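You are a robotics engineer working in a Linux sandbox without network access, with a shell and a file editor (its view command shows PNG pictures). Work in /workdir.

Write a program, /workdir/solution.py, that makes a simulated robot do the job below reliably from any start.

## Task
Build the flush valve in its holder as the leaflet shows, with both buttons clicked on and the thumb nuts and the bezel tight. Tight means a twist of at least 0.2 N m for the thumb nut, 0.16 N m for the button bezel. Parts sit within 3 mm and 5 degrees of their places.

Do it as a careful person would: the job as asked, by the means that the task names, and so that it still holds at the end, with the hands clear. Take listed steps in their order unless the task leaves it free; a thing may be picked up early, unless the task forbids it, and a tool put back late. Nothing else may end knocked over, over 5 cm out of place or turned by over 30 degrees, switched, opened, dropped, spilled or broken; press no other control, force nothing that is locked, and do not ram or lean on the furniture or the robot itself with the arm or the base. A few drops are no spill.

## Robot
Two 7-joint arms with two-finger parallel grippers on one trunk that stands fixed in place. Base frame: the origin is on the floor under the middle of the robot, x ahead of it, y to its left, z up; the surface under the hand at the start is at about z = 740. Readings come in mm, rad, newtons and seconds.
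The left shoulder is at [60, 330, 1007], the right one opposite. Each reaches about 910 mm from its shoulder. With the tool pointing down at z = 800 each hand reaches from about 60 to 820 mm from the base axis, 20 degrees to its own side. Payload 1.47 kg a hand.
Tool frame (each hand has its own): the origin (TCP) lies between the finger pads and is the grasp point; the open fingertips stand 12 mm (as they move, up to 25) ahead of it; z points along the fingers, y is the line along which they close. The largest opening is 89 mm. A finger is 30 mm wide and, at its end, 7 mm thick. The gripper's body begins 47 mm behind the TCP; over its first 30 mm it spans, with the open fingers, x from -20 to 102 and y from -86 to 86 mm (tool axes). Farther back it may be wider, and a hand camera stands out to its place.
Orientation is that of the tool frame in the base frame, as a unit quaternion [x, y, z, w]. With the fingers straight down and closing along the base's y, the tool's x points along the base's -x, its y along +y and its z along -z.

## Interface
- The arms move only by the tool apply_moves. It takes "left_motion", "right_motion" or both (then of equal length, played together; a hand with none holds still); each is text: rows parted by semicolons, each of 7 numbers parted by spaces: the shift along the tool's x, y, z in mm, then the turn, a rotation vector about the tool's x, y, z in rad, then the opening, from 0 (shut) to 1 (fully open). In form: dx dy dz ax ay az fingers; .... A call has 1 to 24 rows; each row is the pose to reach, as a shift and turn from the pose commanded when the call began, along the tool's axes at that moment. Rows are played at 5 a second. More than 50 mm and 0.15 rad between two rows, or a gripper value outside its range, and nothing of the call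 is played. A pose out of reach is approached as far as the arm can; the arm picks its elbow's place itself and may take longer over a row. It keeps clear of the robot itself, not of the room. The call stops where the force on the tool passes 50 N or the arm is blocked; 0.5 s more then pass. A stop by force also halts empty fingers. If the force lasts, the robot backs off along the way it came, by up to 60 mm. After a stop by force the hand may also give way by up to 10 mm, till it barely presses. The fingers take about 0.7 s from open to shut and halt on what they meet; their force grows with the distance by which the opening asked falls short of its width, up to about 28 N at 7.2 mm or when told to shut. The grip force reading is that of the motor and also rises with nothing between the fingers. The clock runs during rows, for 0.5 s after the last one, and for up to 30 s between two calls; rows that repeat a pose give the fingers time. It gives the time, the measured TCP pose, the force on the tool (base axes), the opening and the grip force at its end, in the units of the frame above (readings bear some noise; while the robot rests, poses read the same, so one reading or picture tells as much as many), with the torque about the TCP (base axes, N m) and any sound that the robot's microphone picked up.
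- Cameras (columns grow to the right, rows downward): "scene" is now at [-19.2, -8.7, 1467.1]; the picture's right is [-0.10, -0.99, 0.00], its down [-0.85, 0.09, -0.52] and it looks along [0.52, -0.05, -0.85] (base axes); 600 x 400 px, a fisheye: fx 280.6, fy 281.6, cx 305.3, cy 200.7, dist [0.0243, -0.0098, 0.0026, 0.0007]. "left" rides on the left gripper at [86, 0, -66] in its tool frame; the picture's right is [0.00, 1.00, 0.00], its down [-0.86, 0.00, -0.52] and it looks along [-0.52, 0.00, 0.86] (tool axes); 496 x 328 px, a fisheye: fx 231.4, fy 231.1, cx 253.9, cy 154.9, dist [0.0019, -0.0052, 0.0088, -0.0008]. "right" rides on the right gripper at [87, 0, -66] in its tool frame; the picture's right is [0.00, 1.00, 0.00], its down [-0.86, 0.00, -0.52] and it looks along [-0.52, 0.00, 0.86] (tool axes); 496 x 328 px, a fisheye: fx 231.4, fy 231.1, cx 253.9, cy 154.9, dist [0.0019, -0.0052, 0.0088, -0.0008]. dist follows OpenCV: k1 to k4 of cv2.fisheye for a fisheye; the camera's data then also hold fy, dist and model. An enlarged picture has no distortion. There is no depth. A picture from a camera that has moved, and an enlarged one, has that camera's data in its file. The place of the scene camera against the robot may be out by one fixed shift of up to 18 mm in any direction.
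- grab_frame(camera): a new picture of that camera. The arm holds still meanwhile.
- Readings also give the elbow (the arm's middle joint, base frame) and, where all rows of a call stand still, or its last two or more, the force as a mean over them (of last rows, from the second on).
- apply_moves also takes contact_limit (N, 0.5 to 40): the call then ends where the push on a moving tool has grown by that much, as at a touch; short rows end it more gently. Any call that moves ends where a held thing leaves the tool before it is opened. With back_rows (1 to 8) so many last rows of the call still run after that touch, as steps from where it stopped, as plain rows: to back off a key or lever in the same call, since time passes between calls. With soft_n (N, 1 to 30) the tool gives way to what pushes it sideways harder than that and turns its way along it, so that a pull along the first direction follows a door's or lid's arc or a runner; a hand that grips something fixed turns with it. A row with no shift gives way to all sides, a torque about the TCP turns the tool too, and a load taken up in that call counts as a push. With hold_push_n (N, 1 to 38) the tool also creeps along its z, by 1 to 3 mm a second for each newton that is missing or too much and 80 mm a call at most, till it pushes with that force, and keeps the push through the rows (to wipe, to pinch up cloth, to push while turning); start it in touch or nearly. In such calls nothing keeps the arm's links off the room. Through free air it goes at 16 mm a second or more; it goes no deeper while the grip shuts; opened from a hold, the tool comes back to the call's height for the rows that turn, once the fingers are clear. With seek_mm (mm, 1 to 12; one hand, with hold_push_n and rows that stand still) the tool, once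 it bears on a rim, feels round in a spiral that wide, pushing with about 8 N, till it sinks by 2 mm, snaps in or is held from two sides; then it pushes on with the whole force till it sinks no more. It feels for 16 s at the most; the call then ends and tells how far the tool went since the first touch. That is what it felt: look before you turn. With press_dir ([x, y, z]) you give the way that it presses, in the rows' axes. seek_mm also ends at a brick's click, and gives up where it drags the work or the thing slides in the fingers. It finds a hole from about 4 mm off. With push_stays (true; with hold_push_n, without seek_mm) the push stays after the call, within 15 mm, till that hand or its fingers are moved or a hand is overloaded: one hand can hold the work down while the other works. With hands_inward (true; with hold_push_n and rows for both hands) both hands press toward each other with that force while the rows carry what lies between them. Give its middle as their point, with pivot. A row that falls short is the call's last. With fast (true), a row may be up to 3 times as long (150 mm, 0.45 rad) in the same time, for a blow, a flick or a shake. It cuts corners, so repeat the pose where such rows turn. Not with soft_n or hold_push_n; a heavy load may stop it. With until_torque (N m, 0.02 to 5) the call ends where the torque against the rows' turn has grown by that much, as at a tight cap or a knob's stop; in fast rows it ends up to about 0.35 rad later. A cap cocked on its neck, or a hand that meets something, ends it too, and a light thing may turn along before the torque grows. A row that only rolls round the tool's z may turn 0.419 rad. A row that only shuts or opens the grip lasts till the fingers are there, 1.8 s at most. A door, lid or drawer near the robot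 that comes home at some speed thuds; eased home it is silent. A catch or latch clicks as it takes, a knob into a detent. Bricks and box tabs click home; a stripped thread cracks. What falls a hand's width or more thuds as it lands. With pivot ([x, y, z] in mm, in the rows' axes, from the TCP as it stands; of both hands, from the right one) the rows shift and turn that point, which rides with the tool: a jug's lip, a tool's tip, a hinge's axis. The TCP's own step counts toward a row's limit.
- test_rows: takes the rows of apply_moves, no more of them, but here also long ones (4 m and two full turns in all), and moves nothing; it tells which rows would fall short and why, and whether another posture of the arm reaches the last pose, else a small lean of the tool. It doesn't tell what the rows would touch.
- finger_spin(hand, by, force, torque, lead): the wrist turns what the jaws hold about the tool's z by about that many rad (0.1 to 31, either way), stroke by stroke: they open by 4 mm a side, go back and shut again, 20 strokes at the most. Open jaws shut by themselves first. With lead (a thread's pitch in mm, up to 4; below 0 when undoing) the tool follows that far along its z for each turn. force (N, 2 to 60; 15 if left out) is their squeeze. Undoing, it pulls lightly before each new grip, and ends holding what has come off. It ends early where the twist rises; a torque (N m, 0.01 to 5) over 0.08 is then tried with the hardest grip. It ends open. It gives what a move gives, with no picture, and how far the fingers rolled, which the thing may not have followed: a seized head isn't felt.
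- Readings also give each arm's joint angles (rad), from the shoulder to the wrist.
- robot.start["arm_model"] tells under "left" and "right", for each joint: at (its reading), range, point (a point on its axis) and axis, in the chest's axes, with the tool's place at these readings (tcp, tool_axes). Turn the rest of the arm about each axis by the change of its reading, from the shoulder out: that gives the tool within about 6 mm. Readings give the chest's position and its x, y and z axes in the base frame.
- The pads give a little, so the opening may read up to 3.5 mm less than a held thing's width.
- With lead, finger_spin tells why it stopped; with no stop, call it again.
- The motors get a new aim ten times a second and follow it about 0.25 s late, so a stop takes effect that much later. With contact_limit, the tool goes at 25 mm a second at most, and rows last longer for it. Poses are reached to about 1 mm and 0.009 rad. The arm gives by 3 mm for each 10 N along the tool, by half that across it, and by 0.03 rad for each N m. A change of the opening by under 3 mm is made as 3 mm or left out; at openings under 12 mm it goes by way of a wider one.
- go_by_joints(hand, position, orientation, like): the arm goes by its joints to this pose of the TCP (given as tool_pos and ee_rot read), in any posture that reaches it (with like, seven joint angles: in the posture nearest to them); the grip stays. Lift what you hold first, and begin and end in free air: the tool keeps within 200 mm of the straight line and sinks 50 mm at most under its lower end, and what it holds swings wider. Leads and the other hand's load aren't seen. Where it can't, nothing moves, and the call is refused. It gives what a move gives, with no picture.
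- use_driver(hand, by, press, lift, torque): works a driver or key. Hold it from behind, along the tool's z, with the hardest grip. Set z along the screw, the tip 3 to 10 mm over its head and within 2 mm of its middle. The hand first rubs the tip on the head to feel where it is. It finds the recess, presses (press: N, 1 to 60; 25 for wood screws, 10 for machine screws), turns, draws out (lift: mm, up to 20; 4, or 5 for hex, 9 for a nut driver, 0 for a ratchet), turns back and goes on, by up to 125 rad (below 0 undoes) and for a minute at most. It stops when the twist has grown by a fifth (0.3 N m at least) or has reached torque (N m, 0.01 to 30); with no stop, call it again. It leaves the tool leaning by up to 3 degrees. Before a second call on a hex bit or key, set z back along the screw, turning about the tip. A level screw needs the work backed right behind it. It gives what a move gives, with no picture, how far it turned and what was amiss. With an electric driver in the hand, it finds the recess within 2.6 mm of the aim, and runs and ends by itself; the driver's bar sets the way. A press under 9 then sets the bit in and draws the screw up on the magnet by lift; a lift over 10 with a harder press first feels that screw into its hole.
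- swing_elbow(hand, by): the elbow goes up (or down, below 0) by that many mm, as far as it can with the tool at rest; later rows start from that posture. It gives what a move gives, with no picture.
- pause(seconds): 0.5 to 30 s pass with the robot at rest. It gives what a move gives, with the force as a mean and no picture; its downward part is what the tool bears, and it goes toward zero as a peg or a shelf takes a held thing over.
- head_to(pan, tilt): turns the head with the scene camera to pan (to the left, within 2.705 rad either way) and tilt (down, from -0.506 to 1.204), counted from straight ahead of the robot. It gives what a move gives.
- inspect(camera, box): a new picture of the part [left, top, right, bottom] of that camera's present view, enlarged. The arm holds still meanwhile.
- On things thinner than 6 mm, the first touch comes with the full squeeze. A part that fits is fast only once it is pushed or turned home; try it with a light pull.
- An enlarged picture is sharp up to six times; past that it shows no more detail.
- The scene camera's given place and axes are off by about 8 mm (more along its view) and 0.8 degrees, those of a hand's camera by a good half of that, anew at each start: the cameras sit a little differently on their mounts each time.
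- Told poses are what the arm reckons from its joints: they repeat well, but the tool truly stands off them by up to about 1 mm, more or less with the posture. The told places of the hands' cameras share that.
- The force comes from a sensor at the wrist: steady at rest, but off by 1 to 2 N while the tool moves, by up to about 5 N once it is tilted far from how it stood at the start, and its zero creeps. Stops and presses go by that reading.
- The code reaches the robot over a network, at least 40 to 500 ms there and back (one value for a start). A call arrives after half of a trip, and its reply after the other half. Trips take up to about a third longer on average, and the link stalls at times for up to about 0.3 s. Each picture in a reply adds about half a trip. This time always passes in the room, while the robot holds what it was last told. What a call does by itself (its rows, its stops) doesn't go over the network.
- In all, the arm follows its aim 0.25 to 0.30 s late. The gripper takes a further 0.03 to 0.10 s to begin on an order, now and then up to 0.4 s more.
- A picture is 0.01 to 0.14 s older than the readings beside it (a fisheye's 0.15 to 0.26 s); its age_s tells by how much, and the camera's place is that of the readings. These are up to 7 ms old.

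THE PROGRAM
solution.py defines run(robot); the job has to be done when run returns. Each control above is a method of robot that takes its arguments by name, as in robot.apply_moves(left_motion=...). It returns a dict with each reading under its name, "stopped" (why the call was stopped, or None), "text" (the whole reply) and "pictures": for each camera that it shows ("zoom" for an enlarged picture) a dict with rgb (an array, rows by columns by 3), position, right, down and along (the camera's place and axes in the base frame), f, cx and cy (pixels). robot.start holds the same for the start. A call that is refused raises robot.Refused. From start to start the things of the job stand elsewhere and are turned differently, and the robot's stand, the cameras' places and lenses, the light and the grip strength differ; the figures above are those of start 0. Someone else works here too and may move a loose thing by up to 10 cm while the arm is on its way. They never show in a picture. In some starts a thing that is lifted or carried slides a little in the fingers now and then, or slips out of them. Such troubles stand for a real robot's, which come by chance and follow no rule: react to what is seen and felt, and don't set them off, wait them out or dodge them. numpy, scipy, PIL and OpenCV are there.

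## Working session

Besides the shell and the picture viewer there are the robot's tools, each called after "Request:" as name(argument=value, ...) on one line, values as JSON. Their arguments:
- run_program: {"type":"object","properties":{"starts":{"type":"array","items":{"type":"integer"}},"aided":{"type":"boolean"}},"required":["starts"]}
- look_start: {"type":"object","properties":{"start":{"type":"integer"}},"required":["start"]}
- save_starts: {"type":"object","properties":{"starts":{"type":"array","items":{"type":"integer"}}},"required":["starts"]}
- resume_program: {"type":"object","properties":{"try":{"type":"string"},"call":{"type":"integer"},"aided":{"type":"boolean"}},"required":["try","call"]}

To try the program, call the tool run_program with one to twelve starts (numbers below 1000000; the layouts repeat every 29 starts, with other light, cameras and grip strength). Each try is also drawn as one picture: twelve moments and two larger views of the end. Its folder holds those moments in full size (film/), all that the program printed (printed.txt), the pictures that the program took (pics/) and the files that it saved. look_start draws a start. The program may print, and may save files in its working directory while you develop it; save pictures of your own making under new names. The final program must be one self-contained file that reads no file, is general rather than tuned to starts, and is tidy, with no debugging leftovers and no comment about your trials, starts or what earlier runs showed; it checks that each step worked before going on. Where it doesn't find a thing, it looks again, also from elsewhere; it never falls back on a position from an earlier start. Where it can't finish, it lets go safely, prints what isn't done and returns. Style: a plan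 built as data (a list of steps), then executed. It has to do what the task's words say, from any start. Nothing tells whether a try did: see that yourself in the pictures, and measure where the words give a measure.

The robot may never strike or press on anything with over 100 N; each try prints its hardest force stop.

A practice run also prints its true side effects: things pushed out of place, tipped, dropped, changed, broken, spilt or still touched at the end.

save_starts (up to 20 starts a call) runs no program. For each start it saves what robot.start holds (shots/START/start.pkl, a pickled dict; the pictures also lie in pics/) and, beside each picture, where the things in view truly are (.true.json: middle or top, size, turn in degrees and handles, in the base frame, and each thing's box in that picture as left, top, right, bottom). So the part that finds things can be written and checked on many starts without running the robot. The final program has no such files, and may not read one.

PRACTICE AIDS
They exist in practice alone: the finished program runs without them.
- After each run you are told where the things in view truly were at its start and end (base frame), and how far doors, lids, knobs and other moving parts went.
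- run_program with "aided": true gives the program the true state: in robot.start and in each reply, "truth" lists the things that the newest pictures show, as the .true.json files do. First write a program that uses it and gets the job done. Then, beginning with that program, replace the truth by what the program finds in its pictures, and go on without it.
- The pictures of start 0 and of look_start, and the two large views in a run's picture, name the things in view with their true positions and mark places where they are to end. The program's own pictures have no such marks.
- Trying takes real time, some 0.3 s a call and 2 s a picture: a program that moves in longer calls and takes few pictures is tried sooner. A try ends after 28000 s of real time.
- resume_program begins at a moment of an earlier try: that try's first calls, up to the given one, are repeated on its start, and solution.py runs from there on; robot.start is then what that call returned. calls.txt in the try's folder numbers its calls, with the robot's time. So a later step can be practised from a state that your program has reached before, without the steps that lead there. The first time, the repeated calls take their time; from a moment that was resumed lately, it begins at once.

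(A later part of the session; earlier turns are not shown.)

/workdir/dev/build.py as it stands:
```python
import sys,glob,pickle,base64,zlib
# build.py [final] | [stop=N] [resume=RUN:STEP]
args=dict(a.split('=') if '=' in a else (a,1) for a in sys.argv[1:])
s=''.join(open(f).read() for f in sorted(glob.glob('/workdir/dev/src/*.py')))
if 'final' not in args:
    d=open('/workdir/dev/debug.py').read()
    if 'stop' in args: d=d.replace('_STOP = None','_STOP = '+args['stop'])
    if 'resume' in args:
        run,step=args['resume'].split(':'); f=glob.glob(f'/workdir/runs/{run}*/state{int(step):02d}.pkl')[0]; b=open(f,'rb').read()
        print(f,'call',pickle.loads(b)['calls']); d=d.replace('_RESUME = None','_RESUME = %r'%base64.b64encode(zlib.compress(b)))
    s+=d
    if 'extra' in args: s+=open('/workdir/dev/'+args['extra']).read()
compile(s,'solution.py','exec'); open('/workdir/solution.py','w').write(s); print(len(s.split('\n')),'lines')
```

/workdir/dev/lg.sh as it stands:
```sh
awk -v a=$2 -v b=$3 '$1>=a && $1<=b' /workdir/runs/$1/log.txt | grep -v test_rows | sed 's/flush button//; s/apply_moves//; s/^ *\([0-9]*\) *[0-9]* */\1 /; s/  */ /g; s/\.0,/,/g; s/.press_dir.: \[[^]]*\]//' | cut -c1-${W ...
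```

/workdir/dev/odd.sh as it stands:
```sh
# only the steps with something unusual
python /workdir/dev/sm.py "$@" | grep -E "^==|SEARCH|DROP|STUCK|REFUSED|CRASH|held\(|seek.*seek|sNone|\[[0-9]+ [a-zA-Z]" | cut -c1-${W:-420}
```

```bash
cd /workdir && sed -n '/_RESUME = None/,$p' dev/debug.py | head -70; sed -n '274,280p' runs/048_start35/calls.txt | cut -c1-150; python dev/build.py resume=048_start35:8 stop=9
```

```text
_RESUME = None
_STOP = None
_carry_out, _run, _make_plan, _Job = carry_out, run, make_plan, Job.__init__
def _init(self, robot, needed):
    if _RESUME:
        S = _pickle.loads(_zlib.decompress(_b64.b64decode(_RESUME))); _D['skip'] = S['index']; _D['calls'] = S['calls']
        robot.start['arm_model'] = S['model']; robot.start['pictures'] = {k: dict(a['lens'], rgb=np.zeros(a['lens']['rgb'])) for k, a in zip(('left', 'right'), S['arms'])}
    _Job(self, robot, needed); _D['job'] = self
    if _RESUME:
        self.table = _table(S); self.head_error = S['head']; self.table.backdrop = type('B', (), dict(tints=0))
        for a, d in zip(self.arms, S['arms']): a.mount, a.camera_error, a.asked = d['mount'], d['camera_error'], d['asked']
Job.__init__ = _init
def carry_out(job, step):
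    _D['index'] = _D.get('index', -1) + 1
    if _D['index'] < _D.get('skip', 0): return
    if isinstance(step, StandBack): log('STEP 99', step.name); return _carry_out(job, step)
    if _STOP is not None and _D['index'] == _STOP: raise GiveUp('(dev stop)')
    job.link.call('pause', seconds=0.5)
    log('STEP', _D['index'], step.name, 'real %.0f' % (_time.time() - _D['t0']))
    _pickle.dump(dict(_state(), calls=_D['calls']), open('state%02d.pkl' % _D['index'], 'wb'))
    return _carry_out(job, step)
def run(robot):
    try: _run(robot)
    except Exception: log(_tb.format_exc()); _print(_tb.format_exc()[-500:])
    log('END real %.0f' % (_time.time() - _D['t0']))
274 365.8 s apply_moves
275 367.1 s apply_moves
276 367.9 s apply_moves
277 368.0 s test_rows
278 370.9 s apply_moves
279 371.9 s pause
280 372.0 s inspect
/workdir/runs/048_start35/state08.pkl call 257
2479 lines
```

Request:
resume_program(try="048_start35", call=279, aided=true)

```text
start 35: the program ran to its end; ended at 611 s after 135 calls; force stops 0; side effects: none; picture: runs/049_start35/film.png
truly, at the start (base frame, mm): valve seal middle [632.0, 218.0, 748.0], turned 67.0 degrees; overflow tube middle [444.0, 387.0, 789.0], turned -170.0 degrees; large float middle [493.0, 215.0, 753.0], turned -59.0 degrees; float collar middle [739.0, 278.0, 747.0], turned 124.0 degrees; small float middle [569.0, 367.0, 751.0], turned 34.0 degrees; float collar middle [645.0, 134.0, 747.0], turned 14.0 degrees; column spacer middle [447.0, -196.0, 790.0], turned 149.0 degrees; push rod middle [565.0, -266.0, 763.0], turned -90.0 degrees; column spacer middle [726.0, -11.0, 790.0], turned -48.0 degrees; push rod middle [565.0, -314.0, 763.0], turned -90.0 degrees; valve bridge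 middle [467.0, -75.0, 755.0], turned -119.0 degrees; thumb nut middle [471.0, -269.0, 747.0], turned 5.0 degrees; thumb nut middle [669.0, -265.0, 747.0], turned 39.0 degrees; small flush button middle [611.0, -275.0, 749.0], turned 46.0 degrees; large flush button middle [717.0, -90.0, 752.0], turned 104.0 degrees; button bezel middle [594.0, -159.0, 756.0], turned 89.0 degrees
truly, at the end (base frame, mm): valve seal middle [595.0, -1.0, 790.0], turned 37.0 degrees; overflow tube middle [595.0, -1.0, 835.0], turned 140.0 degrees; large float middle [595.0, -1.0, 805.0], turned -75.0 degrees; float collar middle [595.0, -1.0, 863.0], turned 123.0 degrees; small float middle [595.0, -1.0, 844.0], turned 4.0 degrees; float collar middle [595.0, -2.0, 826.0], turned 45.0 degrees; column spacer middle [595.0, 62.0, 826.0], turned -180.0 degrees; push rod middle [565.0, -266.0, 763.0], turned -90.0 degrees; column spacer middle [405.0, 77.0, 751.0], turned 116.0 degrees; push rod middle [565.0, -314.0, 763.0], turned -90.0 degrees; valve bridge middle [467.0, -75.0, 755.0], turned -119.0 degrees; thumb nut middle [471.0, -269.0, 747.0], turned 5.0 degrees; thumb nut middle [669.0, -265.0, 747.0], turned 39.0 degrees; small flush button middle [611.0, -275.0, 749.0], turned 46.0 degrees; large flush button middle [717.0, -90.0, 752.0], turned 104.0 degrees; button bezel middle [594.0, -159.0, 756.0], turned 89.0 degrees
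stopped: (dev stop)
```

```bash
cd /workdir && W=900 bash dev/odd.sh 049; bash dev/lg.sh 049_start35 257 400 | grep -v doubt | head -40
```

```text
== 049_start35
8@258: [262 PRINT buttons swapped -0.44] L15 [274 the fingers did not close on the column spacer as they shoul] SEARCH(275) [289 PRINT examine [666.8  20.6 770.5] t68 r0.84] R5> [312 the column spacer has slipped out of the fingers] SEARCH(313) [329 PRINT examine [666.1  25.6 769.3] t67 r0.82] L-5> L0 ok s-0.5/.88 [390 (dev stop)]
257 PRINT done: find the holder and the parts
257 PRINT done: make room about the holder
257 PRINT done: push the seal onto its seat
257 PRINT done: put the overflow tube on the seal
257 PRINT done: put the large float on the tube
257 PRINT done: put the first collar on the tube
257 PRINT done: put the small float on the tube
257 PRINT done: put the second collar on the tube
258 STEP 8 put a spacer on its column real 287
259 choose left [721.7 -8.5 850.5] h-30 t15.0 w26/40 -> [591.6 63.6 888. ] h-30 t15.0 cost 2.9 FINAL 0.5s
262 PRINT buttons swapped -0.44
262 refresh column spacer [709.5 3.6 740. ] rot[0. 0. 0.] r0.48 truth [668, 21, 770.0] y-120.0 t68 z737.0
263 choose left [706.3 5.4 850.5] h-30 t15.0 w26/40 -> [591.6 63.6 888. ] h-30 t15.0 cost 2.9 FINAL 0.9s
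263 TAKE L15
267 spot column spacer [703.7 4.4 740. ] rot[0. 0. 0.] r0.35
271 spot column spacer [703.8 7.2 740. ] rot[0. 0. 0.] r0.50
274 PRINT put a spacer on its column: the fingers did not close on the column spacer as they should
275 SEARCH column spacer {'wary': False}
279 refresh None
281 {} | [679.7, 18.9, 983.9] F [0.5, -0.6, 0.2] w 88.4 ['left hand out of reach, approached as far as the arm can: row 12 (row 12: the arm is stretched; short by 1.0 mm 
284 refresh None
289 refresh None
289 PRINT examine [666.8 20.6 770.5] t68 r0.84
289 truth [668, 21, 770.0] y-120.0 t68 z737.0
295 choose right [675.2 16.8 791.5] h-25 t10.0 w18/32 -> [409.3 198.3 776.8] h150 t31.9 cost 9.0 STOP 15.0s
299 refresh column spacer [710.3 1.6 751.9] rot[-88.9 19.1 131.6] r0.88 truth [668, 21, 770.0] y-120.0 t68 z737.0
300 choose right [675. 17.4 790.3] h-24 t5.0 w18/32 -> [410.1 197.8 775.2] h150 t26.9 cost 8.8 STOP 5.3s
300 TAKE R5>
304 spot column spacer [710.1 1.6 751.9] rot[-88.9 19.1 131.6] r0.92
308 spot column spacer [710.1 1.7 751.9] rot[-88.9 19.1 131.6] r0.93
312 {} | [674.1, 17.4, 837.8] F [0.1, 0.2, 0.0] w 10.0 stopped in row 3 (right hand): the held thing left the tool; the commanded pose is now the measured one []
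312 PRINT put a spacer on its column: the column spacer has slipped out of the fingers
313 SEARCH column spacer {'wary': False}
319 refresh None
324 refresh None
329 refresh None
329 PRINT examine [666.1 25.6 769.3] t67 r0.82
329 truth [666, 26, 770.0] y-118.0 t68 z737.0
330 choose left [678.3 20.4 787.3] h-23 t-5.0 w18/32 -> [405.4 70.3 775.7] h210 t18.1 cost 13.4 STOP 9.3s
334 refresh column spacer [708.1 8.6 749.7] rot[-88.4 17.6 133.7] r0.83 truth [666, 26, 770.0] y-118.0 t68 z737.0
```

```bash
cd /workdir && python dev/build.py final && awk 'length>120{print FILENAME": "FNR": "length}' solution.py; (python -m pyflakes solution.py || true) 2>&1 | head; grep -n -i -E "truth|pickle|open\(|debug|start [0-9]|trial" solution.py; cat dev/build.py; sed -n '1,/^class Hold/p' dev/src/20_geom.py
```

```text
2326 lines
python3.13: No module named pyflakes
import sys,glob,pickle,base64,zlib
# build.py [final] | [stop=N] [resume=RUN:STEP]
args=dict(a.split('=') if '=' in a else (a,1) for a in sys.argv[1:])
s=''.join(open(f).read() for f in sorted(glob.glob('/workdir/dev/src/*.py')))
if 'final' not in args:
    d=open('/workdir/dev/debug.py').read()
    if 'stop' in args: d=d.replace('_STOP = None','_STOP = '+args['stop'])
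    if 'resume' in args:
        run,step=args['resume'].split(':'); f=glob.glob(f'/workdir/runs/{run}*/state{int(step):02d}.pkl')[0]; b=open(f,'rb').read()
        print(f,'call',pickle.loads(b)['calls']); d=d.replace('_RESUME = None','_RESUME = %r'%base64.b64encode(zlib.compress(b)))
    s+=d
    if 'extra' in args: s+=open('/workdir/dev/'+args['extra']).read()
compile(s,'solution.py','exec'); open('/workdir/solution.py','w').write(s); print(len(s.split('\n')),'lines')

# ---------------------------------------------------------------- geometry

def shift(x=0.0, y=0.0, z=0.0):
    pose = np.eye(4)
    pose[:3, 3] = x, y, z
    return pose


def turn(x=0.0, y=0.0, z=0.0):
    pose = np.eye(4)
    pose[:3, :3] = Rotation.from_rotvec([x, y, z], degrees=True).as_matrix()
    return pose


def twist(vector):
    return shift(*vector[:3]) @ turn(*vector[3:])


def untwist(pose):
    return np.r_[pose[:3, 3], Rotation.from_matrix(pose[:3, :3]).as_rotvec(degrees=True)]


def raised(pose, by):
    return shift(z=by) @ pose


def wrap(angle):
    return (angle + 180) % 360 - 180


def attitude(pose):
    """Yaw and tilt of a pose whose y axis is level."""
    return np.degrees([np.arctan2(-pose[0, 1], pose[1, 1]), np.arctan2(-pose[2, 0], pose[2, 2])])


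def carry(pose, points):
    return np.asarray(points, float) @ pose[:3, :3].T + pose[:3, 3]


def unit(vectors):
    return vectors / np.maximum(norm(vectors, axis=-1, keepdims=True), 1e-9)


def apart(a, b):
    """The level distance between two poses."""
    return norm(a[:2, 3] - b[:2, 3])


def grid(centre, half_x, half_y, step, z=TABLE):
    x, y = np.meshgrid(np.arange(-half_x, half_x + 0.1, step), np.arange(-half_y, half_y + 0.1, step))
    return np.c_[x.ravel() + centre[0], y.ravel() + centre[1], np.full(x.size, z)]


def peaks(points, values, count, spacing, least=-np.inf):
    """Up to `count` points with the highest values, no two of them close together."""
    chosen = []
    while len(chosen) < count and values.max(initial=least) > least:
        chosen.append(points[values.argmax()])
        far = norm(points - chosen[-1], axis=1) > spacing
        points, values = points[far], values[far]
    return chosen


def levels(flat, heights):
    """The same level points at each of the heights."""
    return np.vstack([np.c_[flat, np.full(len(flat), z)] for z in heights])


def arc(radius, x, y, start, end, count):
    angles = np.radians(np.linspace(start, end, count))
    return np.c_[x + radius * np.cos(angles), y + radius * np.sin(angles)]


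def disc(radius, x=0.0, y=0.0):
    count = 48 if radius > 8 else 24
    return arc(radius, x, y, 0, 360 - 360 / count, count)


def box(x0, x1, y0, y1):
    x0, x1, y0, y1 = min(x0, x1), max(x0, x1), min(y0, y1), max(y0, y1)
    return np.array([[x0, y0], [x1, y0], [x1, y1], [x0, y1]], float)


def slab(half_x, half_y, corner):
    x, y = half_x - corner, half_y - corner
    quarters = ((x, y, 0), (-x, y, 90), (-x, -y, 180), (x, -y, 270))
    return np.vstack([arc(corner, cx, cy, start, start + 90, 7) for cx, cy, start in quarters])


def rim(polygon, z, spacing=4.0, most=64):
    """Evenly spaced points on a level polygon, and the direction of its outline at each."""
    sides = np.roll(polygon, -1, 0) - polygon
    lengths = norm(sides, axis=1)
    ends = np.cumsum(lengths)
    count = int(np.clip(ends[-1] / spacing, 12, most))
    along = (np.arange(count) + 0.37) * ends[-1] / count
    side = np.searchsorted(ends, along)
    points = polygon[side] + sides[side] * (1 - (ends[side] - along) / lengths[side])[:, None]
    return np.c_[points, np.full(count, z)], np.c_[unit(sides[side]), np.zeros(count)]


def walls(polygon):
    """Outward normals and offsets of the sides of an anticlockwise convex polygon."""
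    normals = unit(np.roll(polygon, -1, 0) - polygon)[:, ::-1] * [1, -1]
    return normals, (normals * polygon).sum(1)


class Prism:
    """A convex polygon drawn out between two heights."""

    def __init__(self, polygon, low, high):
        self.polygon, self.low, self.high = polygon, low, high
        self.normals, self.offsets = walls(polygon)
        self.corners = levels(polygon, (low, high))

    @cached_property
    def rims(self):
        return [rim(self.polygon, self.low), rim(self.polygon, self.high)]

    def face(self, spacing):
        points = grid(self.polygon.mean(0), *np.ptp(self.polygon, axis=0) / 2, spacing)[:, :2]
        return points[(points @ self.normals.T < self.offsets - 1).all(1)]

    def skin(self, spacing):
        """Points spread over the prism's surface."""
        heights = np.linspace(self.low, self.high, int((self.high - self.low) / spacing) + 2)
        outline = rim(self.polygon, 0, spacing, 200)[0][:, :2]
        if len(self.polygon) == 4:
            outline = np.vstack([outline, self.polygon])
        return np.vstack([levels(outline, heights), levels(self.face(spacing), (self.low, self.high))])

    @cached_property
    def facets(self):
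        """Points well inside the prism's sides and ends, and the outward normals there."""
        outline, directions = rim(self.polygon, 0)
        face = self.face(4)
        return (np.vstack([levels(outline[:, :2], np.linspace(self.low + 3, self.high - 3, 5)),
                           levels(face, (self.low, self.high))]),
                np.vstack([np.tile(np.cross(directions, [0, 0, 1]), (5, 1)), levels(0 * face, (-1, 1))]))

    def edges(self, eye):
        """Both rims, and the upright lines that are sharp or that bound the prism as seen from the eye."""
        facing = self.normals @ eye[:2] > self.offsets
        sharp = (self.normals * np.roll(self.normals, 1, 0)).sum(1) < 0.7
        count = int(np.clip((self.high - self.low) / 4, 1, 16))
        heights = self.low + (np.arange(count) + 0.5) * (self.high - self.low) / count
        upright = np.tile([0.0, 0.0, 1.0], (count, 1))
        return self.rims + [(np.c_[np.tile(corner, (count, 1)), heights], upright)
                            for corner in self.polygon[sharp | (facing != np.roll(facing, 1))]]

    def hides(self, points, eye, grown):
        """Whether the way from each point to the eye passes through the prism."""
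        ways = eye - points
        room = np.c_[self.offsets - points[:, :2] @ self.normals.T,
                     self.high - points[:, 2], points[:, 2] - self.low] + grown
        rate = np.c_[ways[:, :2] @ self.normals.T, ways[:, 2], -ways[:, 2]]
        rate[np.abs(rate) < 1e-9] = 1e-9
        crossing = room / rate
        enters = np.where(rate < 0, crossing, 0).max(1)
        leaves = np.where(rate > 0, crossing, 1).min(1)
        return enters < leaves


@dataclass(frozen=True)
class Hold:
```

```bash
cd /workdir && cat dev/src/40_vision.py
```

```text
# ---------------------------------------------------------------- seeing

# Ranges of redness, blueness and lightness (logarithmic), each measured against the table top.
COLOURS = {
    'table': ((-0.08, 0.08), (-0.1, 0.1), (-1.0, 0.6)),
    'red': ((0.7, 2.0), (-0.9, -0.15), (-1.5, 0.5)),
    'orange': ((0.55, 1.5), (-2.5, -0.5), (-1.5, 0.7)),
    'wood': ((0.3, 0.64), (-1.0, -0.25), (-0.8, 0.8)),
    'yellow': ((0.15, 0.6), (-2.5, -0.42), (-0.8, 0.9)),
    'green': ((-0.6, -0.09), (-0.8, -0.08), (-0.8, 0.6)),
    'blue': ((-0.8, 0.05), (0.3, 1.5), (-1.0, 0.7)),
    'white': ((0.08, 0.34), (-0.18, 0.25), (-0.3, 2.0)),
    'black': ((-0.12, 0.4), (-0.2, 0.3), (-3.0, -0.3)),
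    'hole': ((-0.5, 0.8), (-0.8, 0.6), (-5.0, -1.3)),
    'chrome': ((0.07, 0.6), (-0.4, 0.9), (-1.3, 2.0)),
}
FAR = 1e5
REACHES = (4, 2.5, 1.5, 1.0, 0.7)
SWELL = 0.15


def camera_pose(picture):
    pose = shift(*picture['position'])
    pose[:3, :3] = Rotation.from_matrix(np.c_[picture['right'], picture['down'], picture['along']]).as_matrix()
    return pose


def mosaic(pictures):
    """Joins enlarged pictures that one camera took from one pose."""
    focal = max(picture['f'] for picture in pictures)
    spans = np.array([[(np.array(corner) - (picture['cx'], picture['cy'])) / picture['f'] * focal
                       for corner in ((0, 0), picture['rgb'].shape[1::-1])] for picture in pictures])
    first = spans[:, 0].min(0)
    size = tuple(int(n) for n in spans[:, 1].max(0) - first)
    total, weight = np.zeros((*size[::-1], 3), np.float32), np.full(size[::-1], 1e-6, np.float32)
    for picture, span in zip(pictures, spans):
        warp = np.c_[np.eye(2) * focal / picture['f'], span[0] - first]
        inner = np.pad(np.ones(np.array(picture['rgb'].shape[:2]) - 4, np.uint8), 2)
        share = cv2.warpAffine(cv2.distanceTransform(inner, cv2.DIST_L1, 3), warp, size)
        total += cv2.warpAffine(picture['rgb'], warp, size, flags=cv2.INTER_CUBIC) * share[..., None]
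        weight += share
    return dict(pictures[0], rgb=np.uint8(total / weight[..., None] + 0.5), f=focal, cx=-first[0], cy=-first[1])


class View:
    """An undistorted picture with its camera's pose; `screens` are bodies known to stand in the way."""

    def __init__(self, picture, error=np.eye(4), screens=()):
        self.rgb, self.focal = picture['rgb'], picture['f']
        self.centre = np.array([picture['cx'], picture['cy']])
        self.size = np.array(self.rgb.shape[1::-1])
        self.told = camera_pose(picture)
        self.camera = self.told @ error
        self.screens = list(screens)
        self.image = cv2.GaussianBlur(np.float32(self.rgb), (0, 0), 0.8)
        self.flows, self.masks = {}, {}

    @property
    def eye(self):
        return self.camera[:3, 3]

    def project(self, points):
        seen = (points - self.eye) @ self.camera[:3, :3]
        return self.centre + self.focal * seen[..., :2] / np.maximum(seen[..., 2:], 1.0)

    def scale(self, point):
        """Pixels to a millimetre at a point."""
        return self.focal / max((point - self.eye) @ self.camera[:3, 2], 1.0)

    def inside(self, pixels, border=3):
        within = np.abs(pixels - (self.size - 1) / 2) <= (self.size - 1) / 2 - border
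        return within[..., 0] & within[..., 1]

    def sample(self, layer, pixels):
        column, row = (np.clip(pixels[..., k] + 0.5, 0, self.size[k] - 1).astype(int) for k in (0, 1))
        return layer[row, column]

    def across(self, points, directions):
        """The pixels of points on edges, and the unit normals of those edges in the picture."""
        pixels = self.project(points)
        return pixels, unit(self.project(points + 0.05 * directions) - pixels)[..., ::-1] * [1, -1]

    @cached_property
    def tints(self):
        light = np.log(self.image + 4)
        red, green, blue = np.moveaxis(light, -1, 0)
        tints = np.dstack([red - green, blue - (red + green) / 2, light.mean(-1)])
        some = tints[::3, ::3].reshape(-1, 3)
        some = some[(some[:, 0] < -0.04) & (some[:, 1] < 0.05) & (some[:, 2] > 3.3)]
        return tints - (np.median(some, 0) if len(some) > 100 else np.array([-0.14, -0.17, 4.7]))

    def coloured(self, colour):
        if colour not in self.masks:
            self.masks[colour] = cv2.inRange(self.tints, *np.transpose(COLOURS[colour])) > 0
        return self.masks[colour]

    def density(self, mask, points, size):
        """How much of a mask lies about each of the points, over the breadth of a thing of that size."""
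        blurred = cv2.GaussianBlur(np.float32(mask), (0, 0), 0.25 * size * self.scale(points.mean(0)))
        pixels = self.project(points)
        return self.sample(blurred, pixels) * self.inside(pixels)

    def outreach(self, bodies=()):
        """For each pixel, the level distance up to which the bodies leave the view free."""
        patches = []
        for body in (*self.screens, *bodies):
            for prism in body.shape.prisms:
                corners = carry(body.pose, prism.corners)
                distance = 0.0 if body in self.screens else norm((corners - self.eye)[:, :2], axis=1).min()
                patches.append((distance, np.int32(np.rint(np.clip(self.project(corners), -1e4, 1e4)))))
        free = np.full(self.size[::-1], FAR, np.float32)
        for distance, pixels in sorted(patches, key=lambda patch: -patch[0]):
            cv2.fillConvexPoly(free, cv2.convexHull(pixels), distance)
        return cv2.erode(free, np.ones((3, 3)))

    def shows(self, points, pixels, free):
        distances = np.hypot(points[..., 0] - self.eye[0], points[..., 1] - self.eye[1])
        return self.inside(pixels) & (self.sample(free, pixels) > distances)

    @cached_property
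    def grain(self):
        """The usual colour step between neighbouring pixels where there is no edge."""
        return max(float(np.median(norm(self.image[::4, 1:] - self.image[::4, :-1], axis=-1))), 0.6)

    def flow(self, blur):
        """The direction of nearby edges, as cosine and sine of twice their normal's angle."""
        if blur not in self.flows:
            dx, dy = (cv2.Sobel(self.image, -1, *order) / 8 for order in ((1, 0), (0, 1)))
            xx, yy, xy = (cv2.GaussianBlur((a * b).sum(-1), (0, 0), blur) for a, b in ((dx, dx), (dy, dy), (dx, dy)))
            self.flows[blur] = np.dstack([xx - yy, 2 * xy]) / (xx + yy + (2.5 * self.grain) ** 2)[..., None]
        return self.flows[blur]

    def match(self, body, others, reach):
        """Looks for the body's edges within `reach` of where they should show.

        Gives the edge points, the way in which each is seen to lie off, by how much, and how clearly.
        """
        points, directions = body.edges(self.eye, [*self.screens, *others])
        pixels, normals = self.across(points, directions)
        keep = self.inside(pixels)
        points, pixels, normals = points[keep], pixels[keep], normals[keep]
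        if not len(points):
            return points, points, np.zeros(0), np.zeros(0)
        span = max(reach * self.scale(body.ball[0]), 1.5)
        offsets = np.arange(-np.ceil(span) - 1, np.ceil(span) + 1.1, 0.5)
        line = pixels[:, None] + offsets[:, None] * normals[:, None]
        along = (normals[:, ::-1] * [1, -1])[:, None]
        profile = sum(cv2.remap(self.image, np.float32(line + k * along), None, cv2.INTER_CUBIC,
                                borderMode=cv2.BORDER_REPLICATE) for k in (-1.5, 0, 1.5)) / 3
        steps, offsets = norm(profile[:, 2:] - profile[:, :-2], axis=-1), offsets[1:-1]
        peaks = np.zeros(steps.shape, bool)
        peaks[:, 1:-1] = (steps[:, 1:-1] >= steps[:, :-2]) & (steps[:, 1:-1] > steps[:, 2:])
        best = np.argmax(peaks * steps * np.exp(-(offsets / span) ** 2), 1).clip(1, len(offsets) - 2)
        each = np.arange(len(best))
        before, at, after = (steps[each, best + k] for k in (-1, 0, 1))
        found = offsets[best] + 0.25 * np.clip((before - after) / np.minimum(before - 2 * at + after, -1e-6), -2, 2)
        clear = peaks[each, best] * np.clip(at / self.grain / 3 - 0.6, 0, 1)
        seen = (points - self.eye) @ self.camera[:3, :3]
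        ways = np.c_[normals, -(normals * seen[:, :2]).sum(1) / seen[:, 2]] @ self.camera[:3, :3].T
        return points, ways, found * seen[:, 2] / self.focal, clear

    def support(self, body, others=()):
        """The share of the body's visible edges that the picture bears out."""
        points, _, misses, clear = self.match(body, others, 0.8)
        close = np.abs(misses) < max(0.6, 1.0 / self.scale(body.ball[0]))
        return float((clear * close).sum() / max(len(points), 12))


class Stereo(list):
    """Several views that are matched as one."""

    def match(self, body, others, reach):
        return [np.concatenate(parts) for parts in zip(*(view.match(body, others, reach) for view in self))]


def levers(points, ways, frame):
    """How far each point moves along its way for a small twist about a frame."""
    axes = frame[:3, :3]
    return np.c_[ways @ axes, np.radians(np.cross(points - frame[:3, 3], ways) @ axes)]


def trust(misses, clear, reach):
    """Weights that discount stray edges, and allow for neighbouring points erring together."""
    weights = clear / (1 + (3 * misses / reach) ** 2)
    return weights / 0.12 ** 2 * min(1.0, 25 / max(len(misses), 1))


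def improve(guess, slack, terms):
    """One Gauss-Newton step; `slack` tells how far each unknown may stray from zero."""
    normal = np.diag(1 / np.maximum(slack, 1e-4) ** 2)
    pull = -normal @ guess
    for jacobian, misses, weights in terms:
        normal = normal + jacobian.T @ (jacobian * weights[:, None])
        pull = pull + jacobian.T @ (misses * weights)
    return guess + np.linalg.solve(normal, pull)


def fit(view, body, slack, others=(), frame=None, reaches=REACHES):
    """Moves a body, by a twist about the frame, until its edges lie on those of the picture.

    A seventh unknown lets blur and shadow swell its outline, which would otherwise pass for nearness.
    """
    frame = shift(*body.origin) if frame is None else frame
    guess, fitted = np.zeros(7), body
    for reach in reaches:
        points, ways, misses, clear = view.match(fitted, others, reach)
        outward = np.sign(((points - fitted.ball[0]) * ways).sum(1))
        jacobian, stepped = np.c_[levers(points, ways, frame), outward], guess
        for _ in range(3):
            left = misses - jacobian @ (stepped - guess)
            stepped = improve(stepped, np.r_[slack, SWELL], [(jacobian, left, trust(left, clear, reach))])
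        guess = stepped
        fitted = body.moved(frame @ twist(guess[:6]) @ inv(frame) @ body.pose)
    return fitted


def calibrate(views, holder, holder_slack, camera_slack):
    """Finds how a camera truly sits on its mount from its views of the holder; corrects the views."""
    slack = np.r_[camera_slack, holder_slack, np.tile([0.3, 0.3, 0.3, 0.05, 0.05, 0.05], len(views))]
    guess, fitted = np.zeros(len(slack)), holder
    for view in views:
        view.camera = view.told
    # Each view is first fitted alone, since the told camera may be off by more than the edges' spacing.
    cameras = []
    for view in views:
        rough = find(view, HOLDER, grid(holder.origin, 45, 45, 3), attitudes=[attitude(holder.pose)], least=0.0)
        if not rough:
            raise Trouble('the holder does not show where it should')
        alone = fit(view, rough[0], (9, 9, 9, 2, 2, 2), reaches=(6, 5, 4, 3, 2, 1.5, 1))
        cameras.append(holder.pose @ inv(alone.pose) @ view.told)
    matches = []
    for view, camera in zip(views, cameras):
        view.camera = camera
        matches.append(view.match(holder, (), 0.8))
        if view.support(holder) < 0.4:
            raise Trouble('the holder does not look as it should')
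    for _ in range(6):
        fitted, terms = holder.pose @ twist(guess[6:12]), []
        for k, (view, camera, (points, ways, misses, clear)) in enumerate(zip(views, cameras, matches)):
            own = slice(12 + 6 * k, 18 + 6 * k)
            view.camera = view.told @ twist(guess[:6]) @ twist(guess[own])
            expected = carry(camera @ inv(view.camera) @ fitted @ inv(holder.pose), points)
            jacobian = np.zeros((len(points), len(guess)))
            jacobian[:, :6] = jacobian[:, own] = -levers(points, ways, camera)
            jacobian[:, 6:12] = levers(points, ways, holder.pose)
            terms.append((jacobian, misses - ((expected - points) * ways).sum(1), trust(misses, clear, 0.8)))
        guess = improve(guess, slack, terms)
    return twist(guess[:6]), holder.moved(holder.pose @ twist(guess[6:12]))


def attitudes_of(shape, fallen=False):
    """The yaws and tilts in which to look for a thing; a round one is taken to stand unless it has fallen."""
    step = 360 / np.ceil(max(24, 0.5 * shape.size))
    return [(yaw, tilt) for tilt in shape.rests if shape.period or bool(tilt) == fallen
            for yaw in (np.arange(0, shape.period or 360, step) if shape.period or tilt % 180 else [0])]


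def find(view, shape, places, others=(), count=1, attitudes=None, least=0.42):
    """Looks for up to `count` things of one shape that rest on the places."""
    free = view.outreach([other for other in others if not nested(shape, other.shape)])
    coloured = view.coloured(shape.colour)
    places = near_colour(view, coloured & (free == FAR), shape, places)
    tried = []
    for yaw, tilt in attitudes_of(shape) if attitudes is None else attitudes:
        tilt = shape.rest_near(tilt)
        resting = shape.resting(yaw, tilt)
        share = colour_share(view, coloured, free, places[:, None] + carry(resting, shape.rests[tilt]))
        enough = share > np.clip(share.max(initial=0) - 0.2, 0.3, 0.6)
        likely, share = places[enough], share[enough]
        cells = np.unique(likely[:, :2] // 60, axis=0, return_inverse=True)[1].ravel()
        for cell in range(cells.max(initial=-1) + 1):
            group = likely[cells == cell]
            scores = edge_scores(view, Body(shape, shift(*group.mean(0)) @ resting), group - group.mean(0), free)
            scores *= share[cells == cell]
            tried.append((scores.max(), tilt, Body(shape, shift(*group[scores.argmax()]) @ resting)))
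    rated, seeds = [], []
    for score, tilt, body in sorted(tried, key=lambda entry: -entry[0]):
        if score > 0.15 and len(seeds) < 2 * count + 6 and not any(alike(body, seed) for seed in seeds):
            seeds.append(body)
            body = fit(view, body, (6, 6, 0, 0, 0, 12 if shape.period or tilt % 180 else 0), others)
            body.rating = rate(view, body, others, free, coloured)
            rated.append(body)
    found = []
    for body in sorted(rated, key=lambda body: -merit(view, body, others)):
        if body.rating > least and len(found) < count and not any(overlap(body, other) for other in [*found, *others]):
            found.append(body)
    return found


def leanings(shape):
    """Yaws and tilts that cover all the ways in which a thing can lean."""
    if shape.period:
        return attitudes_of(shape)[::2]
    step, steepest = np.clip(1000 / shape.size, 10, 22), 90 if shape.reversible else 180
    return [(yaw, tilt) for tilt in np.linspace(0, steepest, int(steepest / step) + 2)
            for yaw in np.linspace(0, 360, int(360 / step * np.sin(np.radians(tilt))) + 1, endpoint=False)]


def straightened(body):
    """The body with its y axis level, if it is round or nearly lies so; and at rest on the table, if it nearly is."""
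    shape, (yaw, tilt), (x, y, z) = body.shape, attitude(body.pose), body.pose[:3, 2]
    if not shape.period:
        yaw, tilt = np.degrees([np.arctan2(y, x), np.arctan2(np.hypot(x, y), z)])
    elif abs(body.pose[2, 1]) > 4 / shape.size:
        return body
    if body.bounds[0][2] < TABLE + 3 and abs(wrap(tilt - shape.rest_near(tilt))) < 220 / shape.size:
        return body.moved(shift(*body.middle[:2], TABLE) @ shape.resting(yaw, shape.rest_near(tilt)))
    return body.moved(shift(*body.middle) @ shape.centred(yaw, tilt))


def is_borne(body, others):
    """Whether a body touches the table or another thing."""
    gap = body.bounds[0][2] - TABLE
    return gap > -4 and min(gap, clearance(body.skin, others)) < 5


def find_perched(views, masks, shape, near, others):
    """Finds a thing that may lean or lie on others, from several views and the pixels in each that may be its own."""
    steps = np.linspace(-1, 1, 13) * (10 + 0.2 * shape.size)
    offsets, frees, tried = np.array(list(product(steps, repeat=3))), [view.outreach() for view in views], []
    for yaw, tilt in leanings(shape):
        body = Body(shape, shift(*near) @ shape.centred(yaw, tilt))
        share = sum(colour_share(*each, offsets[:, None] + body.spots) for each in zip(views, masks, frees))
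        likely = np.argsort(-share)[:200]
        scores = share[likely] * sum(edge_scores(view, body, offsets[likely], free) for view, free in zip(views, frees))
        tried.append((scores.max(), body.moved(shift(*offsets[likely[scores.argmax()]]) @ body.pose)))
    ranked, rated = [body for _, body in sorted(tried, key=lambda entry: -entry[0])], []
    for way_up in (True, False):
        for body in [body for body in ranked if (body.pose[2, 2] > -0.1) == way_up][:12]:
            body = fit(Stereo(views), body, (6, 6, 6, 15, 15, 15), others, shift(*body.middle), (6, 4, *REACHES))
            body = straightened(body.reversed() if shape.reversible and body.pose[2, 2] < 0 else body)
            edges = [len(body.edges(view.eye, others)[0]) + 1 for view in views]
            body.rating = np.average([rate(view, body, others, free, mask)
                                      for view, free, mask in zip(views, frees, masks)], weights=edges)
            exposed = max(count / (len(body.edges(view.eye)[0]) + 1) for count, view in zip(edges, views))
            body.rating *= min(1, exposed / 0.75) * is_borne(body, others)
            rated.append((np.dot([merit(view, body, others) - 0.25 for view in views], edges), body))
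    return max(rated, key=lambda entry: entry[0])[1]


def rate(view, body, others, free=None, coloured=None):
    """How well the picture bears out a body, by its edges and its colour."""
    if free is None:
        free, coloured = view.outreach(), view.coloured(body.shape.colour)
    return view.support(body, others) * min(1.0, 0.35 + colour_share(view, coloured, free, body.spots[None])[0])


def mirroring(view, body):
    """The share of a chrome thing that mirrors the table where it should, and the room where it should."""
    points, normals = body.shape.prisms[0].facets
    points, normals = carry(body.pose, points), normals @ body.pose[:3, :3].T
    rays = unit(points - view.eye)
    facing = -(rays * normals).sum(1)
    rise = rays[:, 2] + 2 * facing * normals[:, 2]
    right = view.sample(view.coloured('chrome') | view.coloured('hole'), view.project(points)) == (rise > 0)
    return np.average(right, weights=np.maximum(facing, 0) * (np.abs(rise) > 0.25) + 1e-9)


def merit(view, body, others):
    """Its rating, weighted by the signs that tell which way round it is."""
    if not body.shape.telltale:
        return body.rating
    signs = view.support(Body(body.shape.telltale, body.pose), [body, *others])
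    for colour, spots in body.shape.patches.items():
        spots = carry(body.pose, spots)
        signs += (view.sample(view.coloured(colour), view.project(spots)) & ~body.hides(spots, view.eye)).mean()
    usual = -45 < attitude(body.pose)[1] < 135
    shine = mirroring(view, body) ** 1.5 if body.shape.patches else 0.75
    return body.rating * (1 + 0.4 * signs) * shine * (1 if usual else 0.88)


def follow(view, body, tool):
    """Finds how a part sits in the fingers. It may have slid or swung between them, though seldom far."""
    def fitted(change):
        start = body.moved(frame @ change @ inv(frame) @ body.pose)
        seen = fit(view, start, (2, 0.6, 1.5, 0.7, 2.5, 2.5 if body.shape.period else 0.3), (),
                   frame @ shift(*change[:3, 3]), REACHES[1:])
        seen.rating = view.support(seen)
        return seen

    def likelihood(seen):
        change = untwist(inv(frame) @ seen.pose @ inv(body.pose) @ frame)
        return seen.rating - 0.015 * norm(change[:3]) - 0.008 * norm(change[3:])

    frame, slides = tool @ shift(z=18), grid((0, 0), 12, 15, 1.5, 0)[:, [0, 2, 1]]
    tried, free = [fitted(np.eye(4))], view.outreach()
    for swing in range(-24, 25, 4) if tried[0].rating < 0.85 else ():
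        swung = body.moved(frame @ turn(y=swing) @ inv(frame) @ body.pose)
        scores = edge_scores(view, swung, slides @ tool[:3, :3].T, free) - 0.006 * norm(slides, axis=1)
        tried.append(fitted(shift(*slides[scores.argmax()]) @ turn(y=swing)))
    return max(tried, key=likelihood)


def find_on_guide(view, expected, others, stops, highest):
    """Finds a part that can only stand higher or lower than expected, most likely by one of the `stops`."""
    aside = unit(np.cross(expected.origin - view.eye, [0, 0, 1]))
    slack = (0.8, 0.8, 2, 0.5, 0.5, 3 if expected.shape.period else 0)
    tried = []
    for height, offset in (*product(set(stops), (0, -2, 2)), *product(np.arange(min(stops) + 4, highest + 3, 4), [0])):
        body = fit(view, expected.moved(shift(*offset * aside[:2], height) @ expected.pose), slack, others,
                   reaches=REACHES[1:])
        body.rating = rate(view, body, others) - 0.06 * (height not in stops) - 0.01 * abs(offset)
        tried.append(body)
    return max(tried, key=lambda body: body.rating)


def in_plain_view(view, body, others):
    return (view.inside(view.project(body.corners)).all()
            and len(body.edges(view.eye, [*view.screens, *others])[0]) > 0.8 * len(body.edges(view.eye)[0]))


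def on_bare_top(view, shape, places, others):
    """Those of the places about which the table top shows, unlike about look-alikes on the floor or the leaflet."""
    middles = places + [0, 0, shape.height / 2]
    radii = (norm(np.ptp(shape.corners, axis=0)) / 2 + 3) * view.focal / norm(middles - view.eye, axis=1)
    pixels = view.project(middles)[:, None] + radii[:, None, None] * disc(1)[::2]
    bare, covered = (view.inside(pixels) & view.sample(mask, pixels)
                     for mask in (view.coloured('table'), view.outreach(others) < FAR))
    return places[(bare.sum(1) > 3) & ((bare | covered).sum(1) > 9)]


def near_colour(view, coloured, shape, places):
    """Those of the places that show in the picture and have enough of the colour about them."""
    middles = places + [0, 0, min(shape.height / 2, 25)]
    pixels = view.project(middles)
    half = 0.7 * shape.size * view.focal / norm(middles - view.eye, axis=1)
    (left, top), (right, bottom) = (np.clip(pixels + side * half[:, None], 0, view.size).astype(int).T
                                    for side in (-1, 1))
    sums = cv2.integral(np.uint8(coloured))
    amount = sums[bottom, right] - sums[top, right] - sums[bottom, left] + sums[top, left]
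    return places[view.inside(pixels, -20) & (amount > 0.08 * half ** 2)]


def colour_share(view, coloured, free, spots):
    """For each row of spots, the share that has the right colour; zero where too few of them show."""
    pixels = view.project(spots)
    shown = view.shows(spots, pixels, free)
    count = shown.sum(1)
    return (view.sample(coloured, pixels) * shown).sum(1) / np.maximum(count, 1) * (count >= 0.5 * spots.shape[1])


def edge_scores(view, body, offsets, free):
    """How well the picture's edges run along the body's own when it is moved by each offset."""
    points, directions = body.edges(view.eye)
    every = len(points) // 60 + 1
    normals = view.across(points[::every], directions[::every])[1]
    points = points[::every] + offsets[:, None]
    pixels = view.project(points)
    flow = view.sample(view.flow(round(float(np.clip(1.2 * view.scale(body.origin), 1, 6)))), pixels)
    agree = flow[..., 0] * (normals[:, 0] ** 2 - normals[:, 1] ** 2) + flow[..., 1] * 2 * normals.prod(-1)
    shown = view.shows(points, pixels, free)
    return (agree * shown).sum(1) / np.maximum(shown.sum(1), 0.7 * shown.shape[1])


def alike(a, b):
    agreement = (a.pose[:3, :3] * b.pose[:3, :3]).sum(0)
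    return norm(a.middle - b.middle) < 9 and min(agreement if a.shape.period else agreement[2:]) > 0.9


def nested(a, b):
    return {a, b} == {ROD, RACK}


def overlap(a, b):
    return not nested(a.shape, b.shape) and min(a.clearance(b.ball[0][None]), b.clearance(a.ball[0][None]),
                                                a.clearance(b.corners) + 4, b.clearance(a.corners) + 4) < 0
```

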